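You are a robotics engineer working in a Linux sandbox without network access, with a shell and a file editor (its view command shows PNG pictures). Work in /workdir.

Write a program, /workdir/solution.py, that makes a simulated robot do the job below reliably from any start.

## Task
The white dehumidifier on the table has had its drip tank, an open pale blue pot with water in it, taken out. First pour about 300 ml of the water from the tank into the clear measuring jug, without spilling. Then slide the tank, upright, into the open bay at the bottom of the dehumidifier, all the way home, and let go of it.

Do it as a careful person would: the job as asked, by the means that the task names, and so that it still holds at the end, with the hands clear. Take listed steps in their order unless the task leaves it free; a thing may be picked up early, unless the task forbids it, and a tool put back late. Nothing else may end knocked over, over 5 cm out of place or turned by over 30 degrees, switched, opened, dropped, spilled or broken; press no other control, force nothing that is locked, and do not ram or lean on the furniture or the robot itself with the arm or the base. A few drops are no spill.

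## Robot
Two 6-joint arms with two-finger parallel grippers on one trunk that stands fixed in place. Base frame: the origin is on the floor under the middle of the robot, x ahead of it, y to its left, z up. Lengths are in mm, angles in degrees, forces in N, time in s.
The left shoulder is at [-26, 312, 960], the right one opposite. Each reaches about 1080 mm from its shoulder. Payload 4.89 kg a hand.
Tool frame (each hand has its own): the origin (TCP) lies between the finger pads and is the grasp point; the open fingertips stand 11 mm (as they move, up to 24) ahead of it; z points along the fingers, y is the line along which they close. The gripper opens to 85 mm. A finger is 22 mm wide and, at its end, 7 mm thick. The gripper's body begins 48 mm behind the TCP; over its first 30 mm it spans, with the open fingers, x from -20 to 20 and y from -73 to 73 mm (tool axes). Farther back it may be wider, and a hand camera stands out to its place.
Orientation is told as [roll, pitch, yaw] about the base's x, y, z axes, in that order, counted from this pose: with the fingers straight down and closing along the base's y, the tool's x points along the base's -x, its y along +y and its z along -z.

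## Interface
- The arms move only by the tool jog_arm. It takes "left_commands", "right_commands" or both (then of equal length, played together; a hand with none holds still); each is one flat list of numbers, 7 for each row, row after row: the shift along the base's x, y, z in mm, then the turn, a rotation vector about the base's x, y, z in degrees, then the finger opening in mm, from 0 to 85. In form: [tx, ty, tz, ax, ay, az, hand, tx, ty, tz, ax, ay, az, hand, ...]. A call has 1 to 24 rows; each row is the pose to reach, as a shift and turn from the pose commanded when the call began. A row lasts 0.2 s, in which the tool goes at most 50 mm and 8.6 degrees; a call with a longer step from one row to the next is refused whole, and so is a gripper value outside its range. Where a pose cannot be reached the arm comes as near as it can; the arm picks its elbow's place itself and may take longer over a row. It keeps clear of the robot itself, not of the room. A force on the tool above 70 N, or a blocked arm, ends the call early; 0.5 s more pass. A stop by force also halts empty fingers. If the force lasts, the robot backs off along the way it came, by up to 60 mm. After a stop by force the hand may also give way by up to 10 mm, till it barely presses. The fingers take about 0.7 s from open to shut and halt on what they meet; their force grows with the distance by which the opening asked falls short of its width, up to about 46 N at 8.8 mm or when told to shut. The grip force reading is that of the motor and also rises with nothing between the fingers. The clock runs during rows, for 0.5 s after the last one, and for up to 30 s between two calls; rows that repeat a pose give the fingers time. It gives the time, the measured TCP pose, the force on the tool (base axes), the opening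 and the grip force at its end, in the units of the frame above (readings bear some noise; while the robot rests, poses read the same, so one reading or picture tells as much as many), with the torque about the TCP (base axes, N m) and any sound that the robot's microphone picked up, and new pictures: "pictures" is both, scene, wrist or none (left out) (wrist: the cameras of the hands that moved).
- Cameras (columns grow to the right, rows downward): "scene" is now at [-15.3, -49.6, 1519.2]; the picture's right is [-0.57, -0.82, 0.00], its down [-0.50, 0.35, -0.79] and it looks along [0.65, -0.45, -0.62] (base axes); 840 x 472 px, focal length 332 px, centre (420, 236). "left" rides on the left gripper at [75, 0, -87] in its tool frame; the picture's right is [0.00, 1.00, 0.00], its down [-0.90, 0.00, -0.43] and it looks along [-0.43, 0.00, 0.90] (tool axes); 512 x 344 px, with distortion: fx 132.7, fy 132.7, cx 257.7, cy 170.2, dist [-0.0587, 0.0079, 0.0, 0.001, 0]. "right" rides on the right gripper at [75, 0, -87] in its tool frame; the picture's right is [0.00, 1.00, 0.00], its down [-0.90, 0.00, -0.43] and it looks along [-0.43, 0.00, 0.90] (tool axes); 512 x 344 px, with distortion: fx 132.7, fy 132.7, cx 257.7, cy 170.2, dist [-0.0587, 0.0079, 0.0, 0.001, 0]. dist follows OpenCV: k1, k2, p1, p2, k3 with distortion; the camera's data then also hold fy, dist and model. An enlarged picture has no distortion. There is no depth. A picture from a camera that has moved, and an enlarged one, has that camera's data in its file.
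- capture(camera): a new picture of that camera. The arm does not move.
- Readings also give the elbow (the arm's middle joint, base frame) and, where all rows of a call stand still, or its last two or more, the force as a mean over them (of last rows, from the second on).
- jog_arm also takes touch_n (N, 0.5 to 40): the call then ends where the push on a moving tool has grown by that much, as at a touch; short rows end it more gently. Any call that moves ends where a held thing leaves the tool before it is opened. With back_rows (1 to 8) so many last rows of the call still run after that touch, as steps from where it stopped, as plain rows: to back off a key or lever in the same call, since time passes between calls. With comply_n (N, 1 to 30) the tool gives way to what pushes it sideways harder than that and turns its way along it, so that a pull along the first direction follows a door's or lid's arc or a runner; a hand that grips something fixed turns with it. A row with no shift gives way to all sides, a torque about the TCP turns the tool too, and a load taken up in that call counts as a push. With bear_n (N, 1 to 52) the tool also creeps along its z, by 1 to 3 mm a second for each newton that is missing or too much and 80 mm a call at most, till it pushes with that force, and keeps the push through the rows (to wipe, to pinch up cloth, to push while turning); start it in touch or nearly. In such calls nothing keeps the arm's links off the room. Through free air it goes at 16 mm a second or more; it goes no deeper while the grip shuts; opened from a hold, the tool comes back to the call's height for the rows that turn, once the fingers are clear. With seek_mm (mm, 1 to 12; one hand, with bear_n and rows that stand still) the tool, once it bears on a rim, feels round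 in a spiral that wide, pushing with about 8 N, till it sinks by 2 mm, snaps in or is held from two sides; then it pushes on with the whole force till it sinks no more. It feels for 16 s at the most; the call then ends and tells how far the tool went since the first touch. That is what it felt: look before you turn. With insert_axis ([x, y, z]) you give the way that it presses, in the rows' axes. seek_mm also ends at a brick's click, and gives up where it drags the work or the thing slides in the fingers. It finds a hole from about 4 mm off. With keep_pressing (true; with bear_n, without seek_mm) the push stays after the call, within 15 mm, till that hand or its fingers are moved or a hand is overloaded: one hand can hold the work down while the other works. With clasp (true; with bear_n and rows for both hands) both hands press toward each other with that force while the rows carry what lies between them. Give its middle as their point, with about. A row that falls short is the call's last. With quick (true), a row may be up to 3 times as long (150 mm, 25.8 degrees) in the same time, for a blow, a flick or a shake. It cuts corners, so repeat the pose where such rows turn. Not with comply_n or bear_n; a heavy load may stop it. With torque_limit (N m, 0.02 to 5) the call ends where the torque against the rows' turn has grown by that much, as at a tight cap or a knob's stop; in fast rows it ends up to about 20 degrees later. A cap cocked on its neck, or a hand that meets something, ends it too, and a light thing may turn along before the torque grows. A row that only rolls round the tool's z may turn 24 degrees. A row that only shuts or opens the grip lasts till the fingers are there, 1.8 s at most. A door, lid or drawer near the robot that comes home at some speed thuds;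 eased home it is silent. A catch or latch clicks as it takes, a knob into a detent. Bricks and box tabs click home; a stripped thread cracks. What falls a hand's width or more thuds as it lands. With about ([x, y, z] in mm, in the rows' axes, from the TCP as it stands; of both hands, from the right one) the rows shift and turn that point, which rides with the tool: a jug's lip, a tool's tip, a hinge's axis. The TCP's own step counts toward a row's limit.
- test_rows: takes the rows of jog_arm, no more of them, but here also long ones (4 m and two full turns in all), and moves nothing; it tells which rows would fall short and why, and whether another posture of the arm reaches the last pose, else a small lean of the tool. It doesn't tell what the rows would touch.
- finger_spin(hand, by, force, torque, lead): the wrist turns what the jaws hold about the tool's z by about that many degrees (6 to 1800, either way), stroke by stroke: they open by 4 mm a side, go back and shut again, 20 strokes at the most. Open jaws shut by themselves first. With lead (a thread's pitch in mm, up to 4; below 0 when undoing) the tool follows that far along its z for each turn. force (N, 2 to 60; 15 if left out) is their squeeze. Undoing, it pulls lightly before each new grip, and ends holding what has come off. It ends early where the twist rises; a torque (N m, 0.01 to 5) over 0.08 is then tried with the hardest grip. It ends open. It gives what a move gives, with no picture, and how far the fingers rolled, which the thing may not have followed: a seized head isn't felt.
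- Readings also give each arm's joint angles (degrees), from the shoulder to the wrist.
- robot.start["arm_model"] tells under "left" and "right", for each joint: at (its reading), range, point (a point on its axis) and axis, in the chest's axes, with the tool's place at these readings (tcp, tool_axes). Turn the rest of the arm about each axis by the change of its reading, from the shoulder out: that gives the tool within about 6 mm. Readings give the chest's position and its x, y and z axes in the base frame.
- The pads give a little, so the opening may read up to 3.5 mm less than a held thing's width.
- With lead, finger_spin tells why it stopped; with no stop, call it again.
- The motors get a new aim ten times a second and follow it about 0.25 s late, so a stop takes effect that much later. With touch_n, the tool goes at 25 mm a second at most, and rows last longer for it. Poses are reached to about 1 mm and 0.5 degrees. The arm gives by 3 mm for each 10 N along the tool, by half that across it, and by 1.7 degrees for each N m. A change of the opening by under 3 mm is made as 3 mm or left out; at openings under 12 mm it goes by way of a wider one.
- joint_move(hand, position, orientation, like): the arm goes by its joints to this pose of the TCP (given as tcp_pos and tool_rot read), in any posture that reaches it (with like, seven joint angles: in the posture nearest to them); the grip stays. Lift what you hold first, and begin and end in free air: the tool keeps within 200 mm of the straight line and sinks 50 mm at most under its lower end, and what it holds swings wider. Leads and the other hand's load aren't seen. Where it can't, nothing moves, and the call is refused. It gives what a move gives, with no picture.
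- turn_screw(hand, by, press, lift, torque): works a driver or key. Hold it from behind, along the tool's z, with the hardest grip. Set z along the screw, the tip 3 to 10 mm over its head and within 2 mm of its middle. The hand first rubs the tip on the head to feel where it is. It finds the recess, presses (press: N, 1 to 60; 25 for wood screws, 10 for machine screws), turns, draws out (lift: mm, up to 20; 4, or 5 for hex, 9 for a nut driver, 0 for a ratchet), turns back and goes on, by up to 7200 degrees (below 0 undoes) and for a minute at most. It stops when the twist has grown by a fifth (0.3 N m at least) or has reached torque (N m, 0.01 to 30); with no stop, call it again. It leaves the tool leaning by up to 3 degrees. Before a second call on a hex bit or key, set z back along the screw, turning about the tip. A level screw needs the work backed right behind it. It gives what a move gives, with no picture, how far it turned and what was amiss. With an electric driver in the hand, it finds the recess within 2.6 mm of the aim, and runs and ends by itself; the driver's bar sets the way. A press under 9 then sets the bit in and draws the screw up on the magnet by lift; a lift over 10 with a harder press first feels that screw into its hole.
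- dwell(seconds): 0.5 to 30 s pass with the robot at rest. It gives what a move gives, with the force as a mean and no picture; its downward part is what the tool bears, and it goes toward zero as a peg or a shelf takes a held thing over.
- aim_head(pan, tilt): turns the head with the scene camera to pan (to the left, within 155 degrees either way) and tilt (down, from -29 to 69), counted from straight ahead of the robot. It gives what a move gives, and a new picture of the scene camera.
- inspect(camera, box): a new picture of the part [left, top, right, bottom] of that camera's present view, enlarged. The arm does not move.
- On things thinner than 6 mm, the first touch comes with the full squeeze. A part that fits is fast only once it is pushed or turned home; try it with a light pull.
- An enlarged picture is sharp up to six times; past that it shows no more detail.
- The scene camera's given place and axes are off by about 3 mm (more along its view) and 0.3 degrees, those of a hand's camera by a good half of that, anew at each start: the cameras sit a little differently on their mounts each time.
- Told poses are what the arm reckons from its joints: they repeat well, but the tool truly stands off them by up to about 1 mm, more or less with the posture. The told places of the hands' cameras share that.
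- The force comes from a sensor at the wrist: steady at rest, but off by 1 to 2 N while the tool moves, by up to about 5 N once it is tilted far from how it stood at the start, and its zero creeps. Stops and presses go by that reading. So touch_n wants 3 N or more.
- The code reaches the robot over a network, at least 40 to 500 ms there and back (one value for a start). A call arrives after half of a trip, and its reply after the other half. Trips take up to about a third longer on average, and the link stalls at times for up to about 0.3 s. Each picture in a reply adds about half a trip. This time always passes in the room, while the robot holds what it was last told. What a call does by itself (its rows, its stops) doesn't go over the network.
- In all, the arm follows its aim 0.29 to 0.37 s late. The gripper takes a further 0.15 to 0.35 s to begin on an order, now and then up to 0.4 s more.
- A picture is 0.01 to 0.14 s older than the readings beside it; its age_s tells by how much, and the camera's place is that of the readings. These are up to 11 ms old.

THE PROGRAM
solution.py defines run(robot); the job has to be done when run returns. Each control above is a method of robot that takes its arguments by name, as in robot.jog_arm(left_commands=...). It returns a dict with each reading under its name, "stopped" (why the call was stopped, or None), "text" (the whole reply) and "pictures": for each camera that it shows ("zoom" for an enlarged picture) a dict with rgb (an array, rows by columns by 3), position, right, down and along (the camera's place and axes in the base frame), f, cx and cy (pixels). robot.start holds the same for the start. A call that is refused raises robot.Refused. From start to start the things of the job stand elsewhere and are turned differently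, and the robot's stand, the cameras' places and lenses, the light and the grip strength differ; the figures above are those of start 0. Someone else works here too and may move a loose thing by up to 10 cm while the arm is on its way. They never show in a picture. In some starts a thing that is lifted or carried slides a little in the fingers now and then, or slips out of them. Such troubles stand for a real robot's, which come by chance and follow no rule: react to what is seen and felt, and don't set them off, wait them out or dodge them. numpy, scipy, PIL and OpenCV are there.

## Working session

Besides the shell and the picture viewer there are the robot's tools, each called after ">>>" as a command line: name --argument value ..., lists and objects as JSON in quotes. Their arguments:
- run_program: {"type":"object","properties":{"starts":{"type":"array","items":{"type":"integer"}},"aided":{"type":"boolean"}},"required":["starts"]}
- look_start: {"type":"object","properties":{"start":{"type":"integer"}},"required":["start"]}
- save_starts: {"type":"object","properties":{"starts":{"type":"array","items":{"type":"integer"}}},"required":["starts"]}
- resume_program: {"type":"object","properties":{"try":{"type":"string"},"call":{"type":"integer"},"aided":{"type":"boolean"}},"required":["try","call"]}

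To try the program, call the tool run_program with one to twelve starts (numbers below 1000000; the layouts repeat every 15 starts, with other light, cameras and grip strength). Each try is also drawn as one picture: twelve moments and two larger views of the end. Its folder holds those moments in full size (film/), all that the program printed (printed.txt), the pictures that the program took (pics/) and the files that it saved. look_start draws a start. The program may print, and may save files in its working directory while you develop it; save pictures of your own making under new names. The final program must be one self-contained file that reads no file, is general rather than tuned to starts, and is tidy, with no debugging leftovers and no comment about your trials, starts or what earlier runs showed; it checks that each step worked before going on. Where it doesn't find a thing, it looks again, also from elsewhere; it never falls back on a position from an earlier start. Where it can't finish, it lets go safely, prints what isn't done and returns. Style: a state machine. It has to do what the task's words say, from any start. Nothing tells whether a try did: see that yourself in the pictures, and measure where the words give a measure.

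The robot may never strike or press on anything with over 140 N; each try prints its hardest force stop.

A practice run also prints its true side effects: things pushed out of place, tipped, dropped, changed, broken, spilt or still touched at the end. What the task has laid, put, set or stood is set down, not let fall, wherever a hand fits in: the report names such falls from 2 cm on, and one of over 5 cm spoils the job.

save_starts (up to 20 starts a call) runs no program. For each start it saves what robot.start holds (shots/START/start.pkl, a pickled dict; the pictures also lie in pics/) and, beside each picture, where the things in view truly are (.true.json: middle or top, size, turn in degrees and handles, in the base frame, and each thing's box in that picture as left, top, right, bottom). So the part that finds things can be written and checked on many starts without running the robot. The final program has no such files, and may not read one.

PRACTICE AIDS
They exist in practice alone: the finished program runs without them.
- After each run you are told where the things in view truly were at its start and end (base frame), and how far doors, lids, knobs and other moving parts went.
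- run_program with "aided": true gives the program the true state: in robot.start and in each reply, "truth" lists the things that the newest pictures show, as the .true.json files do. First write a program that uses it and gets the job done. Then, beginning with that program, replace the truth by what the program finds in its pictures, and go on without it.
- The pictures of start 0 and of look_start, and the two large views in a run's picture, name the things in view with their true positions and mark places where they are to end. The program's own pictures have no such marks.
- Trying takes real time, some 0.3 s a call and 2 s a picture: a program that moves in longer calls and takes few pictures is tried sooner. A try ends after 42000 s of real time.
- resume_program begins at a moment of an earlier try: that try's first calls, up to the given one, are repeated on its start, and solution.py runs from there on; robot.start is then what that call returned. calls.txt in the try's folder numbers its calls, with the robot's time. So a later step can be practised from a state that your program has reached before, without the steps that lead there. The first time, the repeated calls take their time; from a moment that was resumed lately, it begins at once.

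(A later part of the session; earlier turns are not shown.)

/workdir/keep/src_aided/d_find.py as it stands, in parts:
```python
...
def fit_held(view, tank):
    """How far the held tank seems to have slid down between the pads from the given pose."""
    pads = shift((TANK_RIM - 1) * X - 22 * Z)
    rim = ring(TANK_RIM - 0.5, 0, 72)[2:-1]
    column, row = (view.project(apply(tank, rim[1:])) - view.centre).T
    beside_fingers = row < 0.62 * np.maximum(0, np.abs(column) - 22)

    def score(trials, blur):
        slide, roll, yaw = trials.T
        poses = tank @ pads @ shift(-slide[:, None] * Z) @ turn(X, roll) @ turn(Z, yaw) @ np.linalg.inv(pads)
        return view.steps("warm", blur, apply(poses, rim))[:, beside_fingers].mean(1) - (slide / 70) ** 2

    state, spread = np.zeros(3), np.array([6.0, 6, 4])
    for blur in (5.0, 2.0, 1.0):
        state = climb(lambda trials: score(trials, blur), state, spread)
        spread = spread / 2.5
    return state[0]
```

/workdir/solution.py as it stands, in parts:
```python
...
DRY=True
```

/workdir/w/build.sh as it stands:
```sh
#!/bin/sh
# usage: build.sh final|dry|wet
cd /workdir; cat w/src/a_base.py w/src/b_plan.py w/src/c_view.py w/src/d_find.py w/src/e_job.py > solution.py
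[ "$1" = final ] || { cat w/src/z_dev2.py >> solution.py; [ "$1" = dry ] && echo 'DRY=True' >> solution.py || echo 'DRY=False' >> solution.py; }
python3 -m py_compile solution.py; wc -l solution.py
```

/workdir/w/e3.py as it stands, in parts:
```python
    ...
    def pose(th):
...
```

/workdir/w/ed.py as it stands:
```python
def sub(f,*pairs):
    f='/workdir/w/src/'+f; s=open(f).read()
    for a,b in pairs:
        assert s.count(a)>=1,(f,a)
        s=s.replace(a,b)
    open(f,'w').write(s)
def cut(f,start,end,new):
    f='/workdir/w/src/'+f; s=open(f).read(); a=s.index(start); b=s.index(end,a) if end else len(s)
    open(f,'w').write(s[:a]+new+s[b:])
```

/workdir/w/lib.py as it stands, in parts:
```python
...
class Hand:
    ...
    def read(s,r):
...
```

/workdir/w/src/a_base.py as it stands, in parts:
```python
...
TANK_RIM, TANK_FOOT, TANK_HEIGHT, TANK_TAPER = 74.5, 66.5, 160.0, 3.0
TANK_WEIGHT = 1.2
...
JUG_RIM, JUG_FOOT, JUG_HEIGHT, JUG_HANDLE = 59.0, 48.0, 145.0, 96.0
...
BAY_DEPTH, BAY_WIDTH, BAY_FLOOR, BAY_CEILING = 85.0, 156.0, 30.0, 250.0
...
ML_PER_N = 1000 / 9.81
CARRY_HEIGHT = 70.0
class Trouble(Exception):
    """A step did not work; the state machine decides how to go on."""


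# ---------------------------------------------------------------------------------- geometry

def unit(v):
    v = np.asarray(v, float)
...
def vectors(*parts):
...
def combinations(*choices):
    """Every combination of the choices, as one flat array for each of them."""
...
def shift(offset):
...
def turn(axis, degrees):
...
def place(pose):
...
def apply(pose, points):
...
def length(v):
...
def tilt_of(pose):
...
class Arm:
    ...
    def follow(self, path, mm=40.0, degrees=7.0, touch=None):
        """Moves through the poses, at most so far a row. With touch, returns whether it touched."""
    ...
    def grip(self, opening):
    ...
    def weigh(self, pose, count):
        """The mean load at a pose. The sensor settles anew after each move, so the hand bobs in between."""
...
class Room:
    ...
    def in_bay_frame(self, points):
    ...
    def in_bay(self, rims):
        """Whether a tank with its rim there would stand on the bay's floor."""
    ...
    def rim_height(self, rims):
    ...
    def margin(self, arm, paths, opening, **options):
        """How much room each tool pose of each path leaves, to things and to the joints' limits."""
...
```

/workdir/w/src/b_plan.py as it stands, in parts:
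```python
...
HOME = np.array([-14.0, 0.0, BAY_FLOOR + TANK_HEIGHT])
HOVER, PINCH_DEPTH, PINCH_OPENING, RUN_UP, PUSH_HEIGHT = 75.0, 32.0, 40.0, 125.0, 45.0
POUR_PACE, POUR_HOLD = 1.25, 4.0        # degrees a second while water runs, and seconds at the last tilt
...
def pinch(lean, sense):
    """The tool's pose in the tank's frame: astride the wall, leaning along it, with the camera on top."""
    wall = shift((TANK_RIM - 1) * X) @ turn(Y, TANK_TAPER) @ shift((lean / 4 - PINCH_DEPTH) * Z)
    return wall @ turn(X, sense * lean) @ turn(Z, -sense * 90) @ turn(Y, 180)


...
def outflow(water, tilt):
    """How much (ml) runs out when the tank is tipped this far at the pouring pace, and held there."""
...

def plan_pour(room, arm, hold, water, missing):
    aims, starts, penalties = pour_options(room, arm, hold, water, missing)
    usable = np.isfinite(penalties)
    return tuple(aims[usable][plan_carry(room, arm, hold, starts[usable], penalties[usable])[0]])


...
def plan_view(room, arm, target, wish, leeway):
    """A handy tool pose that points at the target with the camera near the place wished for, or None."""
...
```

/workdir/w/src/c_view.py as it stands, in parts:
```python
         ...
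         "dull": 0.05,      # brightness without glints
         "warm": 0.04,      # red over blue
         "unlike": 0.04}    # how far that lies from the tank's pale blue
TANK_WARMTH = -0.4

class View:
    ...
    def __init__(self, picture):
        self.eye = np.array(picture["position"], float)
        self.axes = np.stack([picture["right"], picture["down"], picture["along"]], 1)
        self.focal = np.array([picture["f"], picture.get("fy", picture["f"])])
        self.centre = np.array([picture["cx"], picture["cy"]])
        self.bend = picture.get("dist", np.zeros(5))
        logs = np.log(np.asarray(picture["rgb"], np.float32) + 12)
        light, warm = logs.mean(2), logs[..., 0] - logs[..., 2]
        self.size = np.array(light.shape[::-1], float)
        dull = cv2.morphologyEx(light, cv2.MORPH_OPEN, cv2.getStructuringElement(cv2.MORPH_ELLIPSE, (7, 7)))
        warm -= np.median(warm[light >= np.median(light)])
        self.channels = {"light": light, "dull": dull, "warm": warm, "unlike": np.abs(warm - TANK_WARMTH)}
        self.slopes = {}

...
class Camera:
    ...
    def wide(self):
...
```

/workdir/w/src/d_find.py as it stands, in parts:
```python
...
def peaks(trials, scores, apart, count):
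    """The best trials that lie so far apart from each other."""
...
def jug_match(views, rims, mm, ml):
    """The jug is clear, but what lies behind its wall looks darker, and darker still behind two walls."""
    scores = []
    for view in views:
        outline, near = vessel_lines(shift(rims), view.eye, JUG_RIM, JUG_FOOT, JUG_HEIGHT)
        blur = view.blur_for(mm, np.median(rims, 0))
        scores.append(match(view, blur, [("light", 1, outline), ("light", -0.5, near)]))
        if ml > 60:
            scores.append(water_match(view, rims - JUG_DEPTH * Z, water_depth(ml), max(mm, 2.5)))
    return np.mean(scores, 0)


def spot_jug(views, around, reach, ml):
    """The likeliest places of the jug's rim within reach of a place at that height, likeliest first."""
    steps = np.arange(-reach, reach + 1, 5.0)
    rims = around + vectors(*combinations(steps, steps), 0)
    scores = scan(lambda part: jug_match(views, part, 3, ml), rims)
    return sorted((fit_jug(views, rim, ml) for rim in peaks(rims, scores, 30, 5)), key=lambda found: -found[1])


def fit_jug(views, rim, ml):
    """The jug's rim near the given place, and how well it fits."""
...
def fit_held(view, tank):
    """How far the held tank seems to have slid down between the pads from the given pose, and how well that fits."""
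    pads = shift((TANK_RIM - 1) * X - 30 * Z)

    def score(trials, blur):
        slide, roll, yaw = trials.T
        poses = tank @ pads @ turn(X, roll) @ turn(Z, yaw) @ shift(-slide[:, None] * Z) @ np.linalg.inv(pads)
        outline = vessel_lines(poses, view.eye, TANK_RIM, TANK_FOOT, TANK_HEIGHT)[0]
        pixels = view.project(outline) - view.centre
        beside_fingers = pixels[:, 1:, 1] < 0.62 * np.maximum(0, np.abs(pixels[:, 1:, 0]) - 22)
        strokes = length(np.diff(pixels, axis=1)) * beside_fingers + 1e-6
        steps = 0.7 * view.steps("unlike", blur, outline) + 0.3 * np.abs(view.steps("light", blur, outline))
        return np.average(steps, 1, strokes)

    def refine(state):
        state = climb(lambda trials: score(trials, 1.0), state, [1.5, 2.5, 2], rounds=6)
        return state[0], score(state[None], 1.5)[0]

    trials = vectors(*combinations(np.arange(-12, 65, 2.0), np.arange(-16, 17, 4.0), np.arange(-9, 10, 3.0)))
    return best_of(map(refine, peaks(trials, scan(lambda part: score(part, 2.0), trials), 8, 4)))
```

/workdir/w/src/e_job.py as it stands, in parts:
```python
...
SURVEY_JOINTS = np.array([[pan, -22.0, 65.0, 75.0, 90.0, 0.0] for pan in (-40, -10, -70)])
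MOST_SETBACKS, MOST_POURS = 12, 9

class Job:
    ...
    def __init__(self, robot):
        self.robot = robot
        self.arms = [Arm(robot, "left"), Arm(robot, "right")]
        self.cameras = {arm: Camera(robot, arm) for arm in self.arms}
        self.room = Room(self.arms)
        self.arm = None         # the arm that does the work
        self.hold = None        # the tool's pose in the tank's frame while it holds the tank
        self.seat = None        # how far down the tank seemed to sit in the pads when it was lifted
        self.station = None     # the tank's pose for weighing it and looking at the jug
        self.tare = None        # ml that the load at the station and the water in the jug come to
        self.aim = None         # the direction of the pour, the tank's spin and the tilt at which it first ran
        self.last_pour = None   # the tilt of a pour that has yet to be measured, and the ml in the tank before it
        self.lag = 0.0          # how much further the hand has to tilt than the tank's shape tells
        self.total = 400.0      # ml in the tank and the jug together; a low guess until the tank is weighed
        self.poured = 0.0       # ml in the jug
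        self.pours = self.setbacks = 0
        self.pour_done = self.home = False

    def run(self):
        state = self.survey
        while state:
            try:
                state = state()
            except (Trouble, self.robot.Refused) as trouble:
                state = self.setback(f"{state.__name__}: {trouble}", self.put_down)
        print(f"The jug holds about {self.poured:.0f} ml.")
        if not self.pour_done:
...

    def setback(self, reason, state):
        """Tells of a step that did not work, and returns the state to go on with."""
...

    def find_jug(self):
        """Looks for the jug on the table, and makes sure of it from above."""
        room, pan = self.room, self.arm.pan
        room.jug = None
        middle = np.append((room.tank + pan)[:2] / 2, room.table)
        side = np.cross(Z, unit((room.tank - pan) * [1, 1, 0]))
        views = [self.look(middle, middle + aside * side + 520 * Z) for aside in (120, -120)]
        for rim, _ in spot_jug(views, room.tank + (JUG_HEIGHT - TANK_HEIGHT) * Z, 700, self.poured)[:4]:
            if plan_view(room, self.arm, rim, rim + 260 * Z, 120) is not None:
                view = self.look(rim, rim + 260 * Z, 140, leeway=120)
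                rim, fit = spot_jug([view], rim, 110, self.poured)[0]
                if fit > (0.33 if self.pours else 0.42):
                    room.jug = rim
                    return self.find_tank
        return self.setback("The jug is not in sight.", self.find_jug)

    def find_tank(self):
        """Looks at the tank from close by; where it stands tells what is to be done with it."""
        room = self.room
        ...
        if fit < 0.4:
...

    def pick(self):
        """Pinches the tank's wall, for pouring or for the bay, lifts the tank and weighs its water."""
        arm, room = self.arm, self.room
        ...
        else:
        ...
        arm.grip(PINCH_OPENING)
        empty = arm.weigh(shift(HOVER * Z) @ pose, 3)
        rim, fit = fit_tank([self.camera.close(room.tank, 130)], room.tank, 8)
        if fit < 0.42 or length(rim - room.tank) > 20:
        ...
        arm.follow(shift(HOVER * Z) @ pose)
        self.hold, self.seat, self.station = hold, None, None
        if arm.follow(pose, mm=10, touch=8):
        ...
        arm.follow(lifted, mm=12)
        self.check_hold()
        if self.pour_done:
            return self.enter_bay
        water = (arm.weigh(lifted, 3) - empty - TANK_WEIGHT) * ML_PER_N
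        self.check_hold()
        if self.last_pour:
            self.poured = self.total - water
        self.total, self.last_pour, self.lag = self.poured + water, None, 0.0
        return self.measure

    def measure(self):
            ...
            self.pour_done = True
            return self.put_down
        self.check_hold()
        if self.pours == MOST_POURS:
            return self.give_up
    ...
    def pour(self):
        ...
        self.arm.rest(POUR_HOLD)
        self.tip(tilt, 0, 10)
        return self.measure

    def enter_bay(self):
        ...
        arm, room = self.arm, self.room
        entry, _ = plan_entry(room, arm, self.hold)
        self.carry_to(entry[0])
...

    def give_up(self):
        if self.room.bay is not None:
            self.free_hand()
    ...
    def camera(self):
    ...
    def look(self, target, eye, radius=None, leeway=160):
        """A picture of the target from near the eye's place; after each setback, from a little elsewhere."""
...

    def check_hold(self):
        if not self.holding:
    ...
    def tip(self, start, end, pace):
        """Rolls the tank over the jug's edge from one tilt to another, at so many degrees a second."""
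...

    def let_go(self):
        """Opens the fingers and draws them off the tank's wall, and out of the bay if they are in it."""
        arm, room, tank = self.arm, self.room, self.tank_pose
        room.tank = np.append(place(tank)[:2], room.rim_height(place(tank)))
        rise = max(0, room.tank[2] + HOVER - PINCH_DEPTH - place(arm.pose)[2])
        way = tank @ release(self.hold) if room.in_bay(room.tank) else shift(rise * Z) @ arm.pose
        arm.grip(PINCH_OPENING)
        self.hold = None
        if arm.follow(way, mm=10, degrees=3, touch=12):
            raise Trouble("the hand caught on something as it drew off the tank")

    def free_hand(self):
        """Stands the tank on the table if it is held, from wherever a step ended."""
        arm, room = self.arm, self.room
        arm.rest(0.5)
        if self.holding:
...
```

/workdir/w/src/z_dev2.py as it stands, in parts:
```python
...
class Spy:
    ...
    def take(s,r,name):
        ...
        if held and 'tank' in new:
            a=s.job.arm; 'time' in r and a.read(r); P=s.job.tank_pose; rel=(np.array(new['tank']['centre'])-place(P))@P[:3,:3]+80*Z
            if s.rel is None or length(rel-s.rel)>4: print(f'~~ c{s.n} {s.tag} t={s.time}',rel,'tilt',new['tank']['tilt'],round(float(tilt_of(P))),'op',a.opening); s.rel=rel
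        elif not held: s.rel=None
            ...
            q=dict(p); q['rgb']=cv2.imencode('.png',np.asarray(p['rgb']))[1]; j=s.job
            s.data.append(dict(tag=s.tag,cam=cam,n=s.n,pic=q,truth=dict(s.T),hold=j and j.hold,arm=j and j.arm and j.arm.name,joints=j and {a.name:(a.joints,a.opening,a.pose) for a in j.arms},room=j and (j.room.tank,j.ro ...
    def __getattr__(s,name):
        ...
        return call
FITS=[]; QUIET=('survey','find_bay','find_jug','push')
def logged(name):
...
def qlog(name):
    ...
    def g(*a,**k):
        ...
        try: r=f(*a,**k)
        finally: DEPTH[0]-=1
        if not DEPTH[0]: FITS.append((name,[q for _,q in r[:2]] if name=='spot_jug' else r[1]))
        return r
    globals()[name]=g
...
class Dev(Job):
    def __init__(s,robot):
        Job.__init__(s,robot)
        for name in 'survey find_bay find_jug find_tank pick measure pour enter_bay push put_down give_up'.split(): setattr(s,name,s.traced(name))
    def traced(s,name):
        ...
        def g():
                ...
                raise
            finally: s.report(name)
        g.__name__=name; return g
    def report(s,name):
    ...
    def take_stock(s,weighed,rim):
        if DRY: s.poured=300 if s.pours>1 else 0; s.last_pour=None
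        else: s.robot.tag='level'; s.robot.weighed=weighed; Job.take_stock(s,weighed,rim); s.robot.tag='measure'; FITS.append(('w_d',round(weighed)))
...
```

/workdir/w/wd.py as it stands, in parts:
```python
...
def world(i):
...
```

```bash
cd /workdir; cat > w/t.py <<'EOF'
exec(open('w/wd.py').read())
def release(hold,sp):
    splayed = shift([[TANK_RIM, 0, 0]] * 3 + [[TANK_RIM + 40, 0, 5]]) @ turn(Y, sp)
    return splayed @ shift(-TANK_RIM * X) @ hold @ shift(np.outer([0, -32, -66, -66], Z))
def plan_entry(room, arm, hold,tl,sp):
    depth, aside, spin = combinations(np.arange(36, 70, 3.0), np.arange(-60, 61, 15.0), np.arange(-60, 61, 3.0))
    run_up = shift([[RUN_UP+15, 0, CARRY_HEIGHT - BAY_FLOOR], [RUN_UP+15, 0, 18], [55, 0, 18], [25, 0, 7], [0, 0, 7]])
    ends = (shift(vectors(depth, aside, HOME[2])) @ turn(Z, spin))[:, None]
    edge=shift([BAY_DEPTH,0,BAY_FLOOR]); rock=edge@turn(Y,tl)@np.linalg.inv(edge)
    paths = room.bay @ run_up @ rock@ends
    going = room.margin(arm, paths[:, 1:] @ hold, 0, hold=hold, low=True)
    leaving = room.margin(arm, room.bay @ np.concatenate([rock@ends@hold,ends @ release(hold,sp)],1), PINCH_OPENING, low=True, ignore=("tank",))
    costs = depth + 0.15 * np.abs(aside) - 1.3 * np.minimum(leaving.min(1), 10)
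    costs[np.minimum(going.min(1), leaving.min(1)) < 5] = np.inf
    b=np.argmin(costs); return costs[b],depth[b],aside[b],spin[b],going[b].round(),leaving[b].round()
for i in 0,6,9,11,13:
    room,arm=world(i)
    for tl,sp in (0,15),(4,20),(5,24):
        print(i,tl,sp,*min((plan_entry(room,arm,pinch(28,s),tl,sp) for s in (1,-1)),key=lambda r:r[0])[1:])
EOF
python3 w/t.py
```

```text
0 0 15 63.0 0.0 30.0 [12. 18.  7.  7.] [ 9. 10. 15. 20. 27.]
0 4 20 60.0 0.0 33.0 [ 7. 15.  9.  8.] [18. 10. 16. 23. 24.]
0 5 24 57.0 0.0 33.0 [ 7. 15.  9.  7.] [18.  9. 17. 24. 27.]
6 0 15 63.0 0.0 21.0 [ 6. 18.  7.  5.] [ 7.  8. 12. 16. 24.]
6 4 20 60.0 0.0 -30.0 [45. 22.  9.  7.] [ 9.  9. 16. 22. 53.]
6 5 24 57.0 0.0 -30.0 [45. 23.  9.  8.] [11.  9. 17. 24. 55.]
9 0 15 63.0 0.0 30.0 [13. 18.  7.  7.] [ 9. 10. 15. 20. 28.]
9 4 20 60.0 0.0 33.0 [ 6. 17.  9.  8.] [18. 10. 16. 23. 24.]
9 5 24 57.0 0.0 33.0 [ 7. 17.  9.  7.] [18.  9. 17. 24. 26.]
11 0 15 69.0 0.0 12.0 [ 8. 18.  7.  7.] [ 8. 11. 14. 15. 27.]
11 4 20 63.0 0.0 12.0 [ 9. 20.  9.  7.] [14.  8. 13. 17. 30.]
11 5 24 60.0 0.0 12.0 [ 9. 20. 10.  7.] [15.  8. 15. 19. 33.]
13 0 15 66.0 0.0 -18.0 [45. 18.  7.  6.] [ 8. 10. 14. 21. 50.]
13 4 20 60.0 0.0 -30.0 [45. 22.  9.  7.] [ 9.  9. 16. 22. 53.]
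13 5 24 57.0 0.0 -30.0 [45. 23.  9.  8.] [11.  9. 17. 24. 55.]
```

```bash
cd /workdir; cp -r w/src keep/src_021b; cat > w/t.py <<'EOF'
exec(open('w/ed.py').read())
sub('a_base.py',('''    """A step did not work; the state machine decides how to go on."""
''','''    """A step did not work; the state machine decides how to go on."""


class Slip(Trouble):
    """The tank has slid too far in the fingers, or out of them."""
'''))
sub('b_plan.py',('75.0, 32.0, 40.0','75.0, 36.0, 40.0'),('(lean / 4 - PINCH_DEPTH)','(0.4 * lean - PINCH_DEPTH)'))
sub('c_view.py',('''         "warm": 0.04, ''','''         "stark": 0.05,     # how far the brightness lies from the jug's own grey
         "warm": 0.04, '''),
('''        self.channels = {"light": light, "dull": dull, "warm": warm, "unlike": np.abs(warm - TANK_WARMTH)}
''','''        self.channels = {"light": light, "dull": dull, "stark": np.abs(light - np.percentile(light, 75) - JUG_GREY),
                         "warm": warm, "unlike": np.abs(warm - TANK_WARMTH)}
'''),('TANK_WARMTH = -0.4','JUG_GREY, TANK_WARMTH = -1.0, -0.4'))
sub('d_find.py',('''[("light", 1, outline), ("light", -0.5, near)]''','''[("stark", 1, outline), ("light", -0.5, near)]'''),
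('but what lies behind its wall looks darker, and darker still behind two walls','but what lies behind its wall looks greyer, and darker behind two walls'),
('''    return sorted((fit_jug(views, rim, ml) for rim in peaks(rims, scores, 30, 5)), key=lambda found: -found[1])
''','''    sightings = [fit_jug(views, rim, ml) for rim in [around] + peaks(rims, scores, 30, 6)]
    return sorted(sightings, key=lambda sighting: -sighting[1])
'''),
('from the given pose, and how well that fits."""\n    pads','from the given pose."""\n    pads'),('8, 4)))\n','8, 4)))[0]\n'))
sub('e_job.py',('MOST_SETBACKS, MOST_POURS = 12, 9','MOST_SETBACKS, MOST_SLIPS, MOST_POURS = 12, 20, 9'),
('''        self.hold = None        # the tool's pose in the tank's frame while it holds the tank
        self.seat = None        # how far down the tank seemed to sit in the pads when it was lifted
''','''        self.pinch = None       # the tool's pose in the tank's frame as it took the tank
        self.hold = None        # the same with what the tank has slid since, while it is held
'''),
('self.pours = self.setbacks = 0','self.pours = self.slips = self.setbacks = 0'),
('''            except (Trouble, self''','''            except Slip as slip:
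                print(f"{state.__name__}: {slip}")
                self.slips += 1
                state = self.regrip if self.slips <= MOST_SLIPS else self.give_up
            except (Trouble, self'''),
('''        empty = arm.weigh(shift(HOVER * Z) @ pose, 3)
''','''        empty = None if self.pours else arm.weigh(shift(HOVER * Z) @ pose, 3)
'''),
('self.hold, self.seat, self.station = hold, None, None','self.pinch, self.hold, self.station = hold, hold, None'),
('''        self.check_hold()
        if self.pour_done:
            return self.enter_bay
        water = (arm.weigh(lifted, 3) - empty - TANK_WEIGHT) * ML_PER_N
        self.check_hold()
        if self.last_pour:
            self.poured = self.total - water
        self.total, self.last_pour, self.lag = self.poured + water, None, 0.0
        return self.measure
''','''        self.check_hold(12)
        if empty is not None:
            self.total = (arm.weigh(lifted, 3) - empty - TANK_WEIGHT) * ML_PER_N
            self.check_hold(15)
        return self.enter_bay if self.pour_done else self.measure
'''),
('lifts the tank and weighs its water."""','and lifts the tank; before pouring, weighs it."""'),
('''            return self.put_down
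        self.check_hold()
''','''            return self.put_down
        self.check_hold(17)
'''),
('''        self.check_hold()
        self.last_pour, self.pours = (tilt, self.water), self.pours + 1
''','''        self.check_hold(28)
        self.last_pour, self.pours = (tilt, self.water), self.pours + 1
        self.poured += outflow(self.water, tilt - self.lag)
'''),
('''        self.tip(tilt, 0, 10)
        return self.measure''','''        self.tip(tilt, 0, 10)
        self.check_hold(32)
        return self.measure'''),
('''        self.check_hold()
        arm.follow(entry[1] @ self.hold, mm=12)
        if arm.follow(entry[2:] @ self.hold, mm=10, touch=8):
''','''        self.check_hold(12)
        arm.follow(entry[1] @ self.hold, mm=12)
        if arm.follow([entry[2] @ self.hold, *entry[3:] @ self.pinch], mm=10, touch=8):
'''),
('entry, _ = plan_entry(room, arm, self.hold)','entry, _ = plan_entry(room, arm, self.pinch)'),
('''    def give_up(self):
''','''    def regrip(self):
        """Stands a tank that has slipped, so that it can be taken anew."""
        self.free_hand()
        return self.find_tank

    def give_up(self):
        """Lets go safely and ends."""
'''))
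cut('e_job.py','    def find_jug','    def find_tank','''    def find_jug(self):
        """Searches the table before the dehumidifier for the jug, stretch by stretch, and makes sure from above."""
        room = self.room
        room.jug = None
        near_side = np.sign(room.in_bay_frame(np.zeros(3))[1])
        for out in (600, 350, 850):
            middle = apply(room.bay, np.array([[out, 150 * near_side, JUG_HEIGHT]]))[0]
            views = [self.look(middle, middle + along * room.bay[:3, 0] + 400 * Z) for along in (-120, 120)]
            for rim, _ in spot_jug(views, middle, 400, self.poured)[:3]:
                if length(rim - room.tank) > 120 and plan_view(room, self.arm, rim, rim + 260 * Z, 120) is not None:
                    rim, fit = spot_jug([self.look(rim, rim + 260 * Z, 140, leeway=120)], rim, 110, self.poured)[0]
                    if fit > (0.38 if self.pours else 0.43):
                        room.jug = rim
                        return self.find_tank
        return self.setback("The jug is not in sight.", self.find_jug)

''')
cut('e_job.py','    def check_hold','    def plan_pour','''    def check_hold(self, most):
        """Sees how the tank sits in the fingers; it may have slid down by at most so much."""
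        if not self.holding:
            raise Slip("the tank is no longer in the hand")
        slide = fit_held(self.camera.wide(), self.arm.pose @ np.linalg.inv(self.pinch))
        self.hold = shift(max(0, slide - 3) * Z) @ self.pinch
        if slide > most:
            raise Slip(f"the tank has slid {slide:.0f} mm in the fingers")

''')
cut('e_job.py','    def let_go','    def free_hand','''    def let_go(self):
        """Opens the fingers and draws them off the tank's wall, and out of the bay if they are in it."""
        arm, room, tank = self.arm, self.room, self.tank_pose
        room.tank = np.append(place(tank)[:2], room.rim_height(place(tank)))
        if room.in_bay(room.tank):
            way = shift(room.tank - place(tank)) @ tank @ release(self.pinch)
            arm.grip(16)
            arm.follow(way[0], mm=5)
        else:
            way = shift(max(0, room.tank[2] + HOVER - PINCH_DEPTH - place(arm.pose)[2]) * Z) @ arm.pose
        arm.grip(PINCH_OPENING)
        self.hold = None
        arm.follow(way, mm=6, degrees=3)

''')
sub('z_dev2.py',("if s.rel is None or length(rel-s.rel)>4: print(f'~~ c{s.n} {s.tag} t={s.time}',rel,'tilt',new['tank']['tilt'],round(float(tilt_of(P))),'op',a.opening); s.rel=rel","if s.rel is None or length(rel-s.rel)>4: s.log.append(' '.join(map(str,(f'~~ c{s.n} {s.tag} t={s.time}',rel,'tilt',new['tank']['tilt'],round(float(tilt_of(P))),'op',a.opening)))); s.rel=rel"),
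("P=s.job.tank_pose;","P=a.pose@np.linalg.inv(s.job.pinch);"),("hold=j and j.hold,","hold=j.pinch if j and j.hold is not None else None,"),
("QUIET=('survey','find_bay','find_jug','push')","QUIET=('survey','find_bay','find_jug','push','find_tank','put_down','regrip','pour','pick')"),("put_down give_up'","put_down regrip give_up'"),
("s.poured=300 if s.pours>1 else 0;","s.poured=300 if s.pours>2 else 0;"),
("            finally: s.report(name)","            finally:\n                if DRY and name=='pour': s.poured=0\n                s.report(name)"))
EOF
python3 w/t.py; sh w/build.sh dry; sed -n '/def pick/,/def push/p' w/src/e_job.py
```

```text
1333 solution.py
    def pick(self):
        """Pinches the tank's wall, for pouring or for the bay, and lifts the tank; before pouring, weighs it."""
        arm, room = self.arm, self.room
        if self.pour_done:
            hold, pose = plan_pinch(room, arm, ENTRY_LEANS, lambda hold: plan_entry(room, arm, hold)[1])
        else:
            hold, pose = plan_pinch(room, arm, POURING_LEANS, lambda hold: pour_options(
                room, arm, hold, self.water, self.missing)[2].min())
        self.travel(arm, shift(HOVER * Z) @ pose)
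        arm.grip(PINCH_OPENING)
        empty = None if self.pours else arm.weigh(shift(HOVER * Z) @ pose, 3)
        rim, fit = fit_tank([self.camera.close(room.tank, 130)], room.tank, 8)
        if fit < 0.42 or length(rim - room.tank) > 20:
            return self.setback("The tank has been moved.", self.find_tank)
        pose, room.tank = shift(rim - room.tank) @ pose, rim
        arm.follow(shift(HOVER * Z) @ pose)
        self.pinch, self.hold, self.station = hold, hold, None
        if arm.follow(pose, mm=10, touch=8):
            raise Trouble("the fingers met something on the way down")
        arm.grip(0)
        if not self.holding:
            raise Trouble("the fingers did not catch the tank's wall")
        lifted = shift(CARRY_HEIGHT * Z) @ pose
        arm.follow(lifted, mm=12)
        self.check_hold(12)
        if empty is not None:
            self.total = (arm.weigh(lifted, 3) - empty - TANK_WEIGHT) * ML_PER_N
            self.check_hold(15)
        return self.enter_bay if self.pour_done else self.measure

    def measure(self):
        """From beside the jug, weighs the tank and sees where the jug stands and how much it holds."""
        arm, room = self.arm, self.room
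        if self.station is None:
            self.aim = self.tare = None
            self.station = plan_glance(room, arm, self.hold, self.pour_poses([0])[0])
        self.carry_to(self.station)
        load = arm.weigh(self.station @ self.hold, 4) * ML_PER_N
        weighed = self.tare - load if self.tare is not None and self.holding else self.poured
        sightings = spot_jug([self.camera.close(room.jug - 50 * Z, 130)], room.jug, 110, weighed)
        rim, fit = best_of((rim, fit + 0.06 * (length(rim - room.jug) < 15)) for rim, fit in sightings)
        if self.pours:
            self.take_stock(weighed, rim)
        self.tare = load + self.poured
        if self.missing < max(10, 3 * self.pours):
            self.pour_done = True
            return self.put_down
        self.check_hold(17)
        if self.pours == MOST_POURS:
            return self.give_up
        if length(rim - room.jug) > 15 or fit < 0.24:
            room.jug, self.station = rim, None
            return self.setback("The jug has been moved.", self.measure if fit > 0.3 else self.put_down)
        return self.pour

    def pour(self):
        """Tips the tank over the jug for three quarters of what is missing, and rights it again."""
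        self.aim = self.aim or self.plan_pour()
        tilt = min(tilt_giving(self.water, 0.75 * self.missing) + self.lag, TILTS[-1])
        brink = min(tilt_keeping(self.water) + min(self.lag, 0) - 2, tilt)
        self.carry_to(self.pour_poses([0])[0])
        self.tip(0, brink - 10, 10)
        self.check_hold(28)
        self.last_pour, self.pours = (tilt, self.water), self.pours + 1
        self.poured += outflow(self.water, tilt - self.lag)
        self.tip(brink - 10, brink, 6)
        self.tip(brink, tilt, POUR_PACE)
        self.arm.rest(POUR_HOLD)
        self.tip(tilt, 0, 10)
        self.check_hold(32)
        return self.measure

    def enter_bay(self):
        """Slides the tank into the mouth of the bay, as far as the hand fits in, and lets go of it."""
        arm, room = self.arm, self.room
        entry, _ = plan_entry(room, arm, self.pinch)
        self.carry_to(entry[0])
        self.check_hold(12)
        arm.follow(entry[1] @ self.hold, mm=12)
        if arm.follow([entry[2] @ self.hold, *entry[3:] @ self.pinch], mm=10, touch=8):
            if length((place(self.tank_pose) - place(entry[-1]))[:2]) > 6:
                raise Trouble("the tank met something on its way into the bay")
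            arm.follow(shift(3 * room.bay[:3, 0]) @ arm.pose)
        self.stand()
        return self.push

    def push(self):
```

```bash
cd /workdir; cat > w/t.py <<'EOF'
exec(open('w/ed.py').read())
sub('e_job.py',('arm.follow([entry[2] @ self.hold, *entry[3:] @ self.pinch], mm=10, touch=8)','arm.follow(entry[2:] @ self.hold, mm=10, touch=8)'))
EOF
python3 w/t.py; sh w/build.sh dry; export OMP_NUM_THREADS=1 OPENBLAS_NUM_THREADS=1; (timeout 560 python3 w/fake2.py 0 > w/f0.txt 2>&1 &  timeout 560 python3 w/fake2.py 1 > w/f1.txt 2>&1; wait); cut -c1-250 w/f0.txt w/f1.txt
```

```text
1333 solution.py
0 0 t326 held176 cpu25 jug293 lean6 aside0 lean28 OK 
0 1 t300 held156 cpu24 jug293 lean-0 aside0 lean28 OK 
0 2 t305 held162 cpu25 jug293 lean-0 aside0 lean28 OK 
0 3 t301 held157 cpu24 jug293 lean0 aside0 lean28 OK 
0 4 t307 held160 cpu29 jug293 lean-0 aside0 lean28 OK 
0 5 t305 held160 cpu25 jug293 lean-0 aside0 lean28 OK 
0 6 t306 held160 cpu29 jug293 lean0 aside0 lean28 OK 
0 7 t322 held173 cpu25 jug293 lean-0 aside0 lean28 OK 
0 8 t303 held160 cpu26 jug293 lean-0 aside0 lean28 OK 
0 9 t318 held169 cpu27 jug293 lean0 aside0 lean28 OK 
0 10 t294 held152 cpu28 jug293 lean-0 aside0 lean28 OK 
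0 11 t334 held183 cpu16 jug293 lean0 aside0 lean28 OK 
0 12 t336 held186 cpu25 jug293 lean-0 aside0 lean28 OK 
0 13 t287 held141 cpu30 jug293 lean0 aside0 lean-28 OK 
0 14 t302 held156 cpu29 jug293 lean-0 aside0 lean28 OK 
1 0 t300 held156 cpu25 jug293 lean-0 aside0 lean28 OK 
1 1 t293 held150 cpu24 jug293 lean0 aside0 lean28 OK 
1 2 t305 held161 cpu25 jug293 lean-0 aside0 lean28 OK 
1 3 t363 held193 cpu32 jug293 lean-0 aside0 measure: the tank has slid 29 mm in the fingers lean-0 lean28 OK 
1 4 t306 held159 cpu30 jug293 lean-0 aside0 lean28 OK 
1 5 t345 held178 cpu36 jug293 lean-0 aside0 measure: the tank has slid 19 mm in the fingers lean-0 lean28 OK 
1 6 t347 held181 cpu40 jug293 lean-0 aside0 measure: the tank has slid 30 mm in the fingers lean-0 lean28 OK 
1 7 t322 held174 cpu24 jug293 lean-0 aside0 lean28 OK 
1 8 t330 held167 cpu37 jug293 lean-0 aside0 measure: the tank has slid 19 mm in the fingers lean-0 lean28 OK 
1 9 t320 held172 cpu28 jug293 lean0 aside0 lean28 OK 
1 10 t294 held153 cpu28 jug293 lean0 aside0 lean28 OK 
1 11 t374 held200 cpu23 jug293 lean0 aside0 measure: the tank has slid 24 mm in the fingers lean0 lean28 OK 
1 12 t300 held155 cpu25 jug293 lean20 aside0 lean28 OK 
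1 13 t284 held143 cpu30 jug293 lean0 aside0 lean-28 OK 
1 14 t353 held186 cpu39 jug293 lean-0 aside0 measure: the tank has slid 23 mm in the fingers lean-0 lean28 OK 
```

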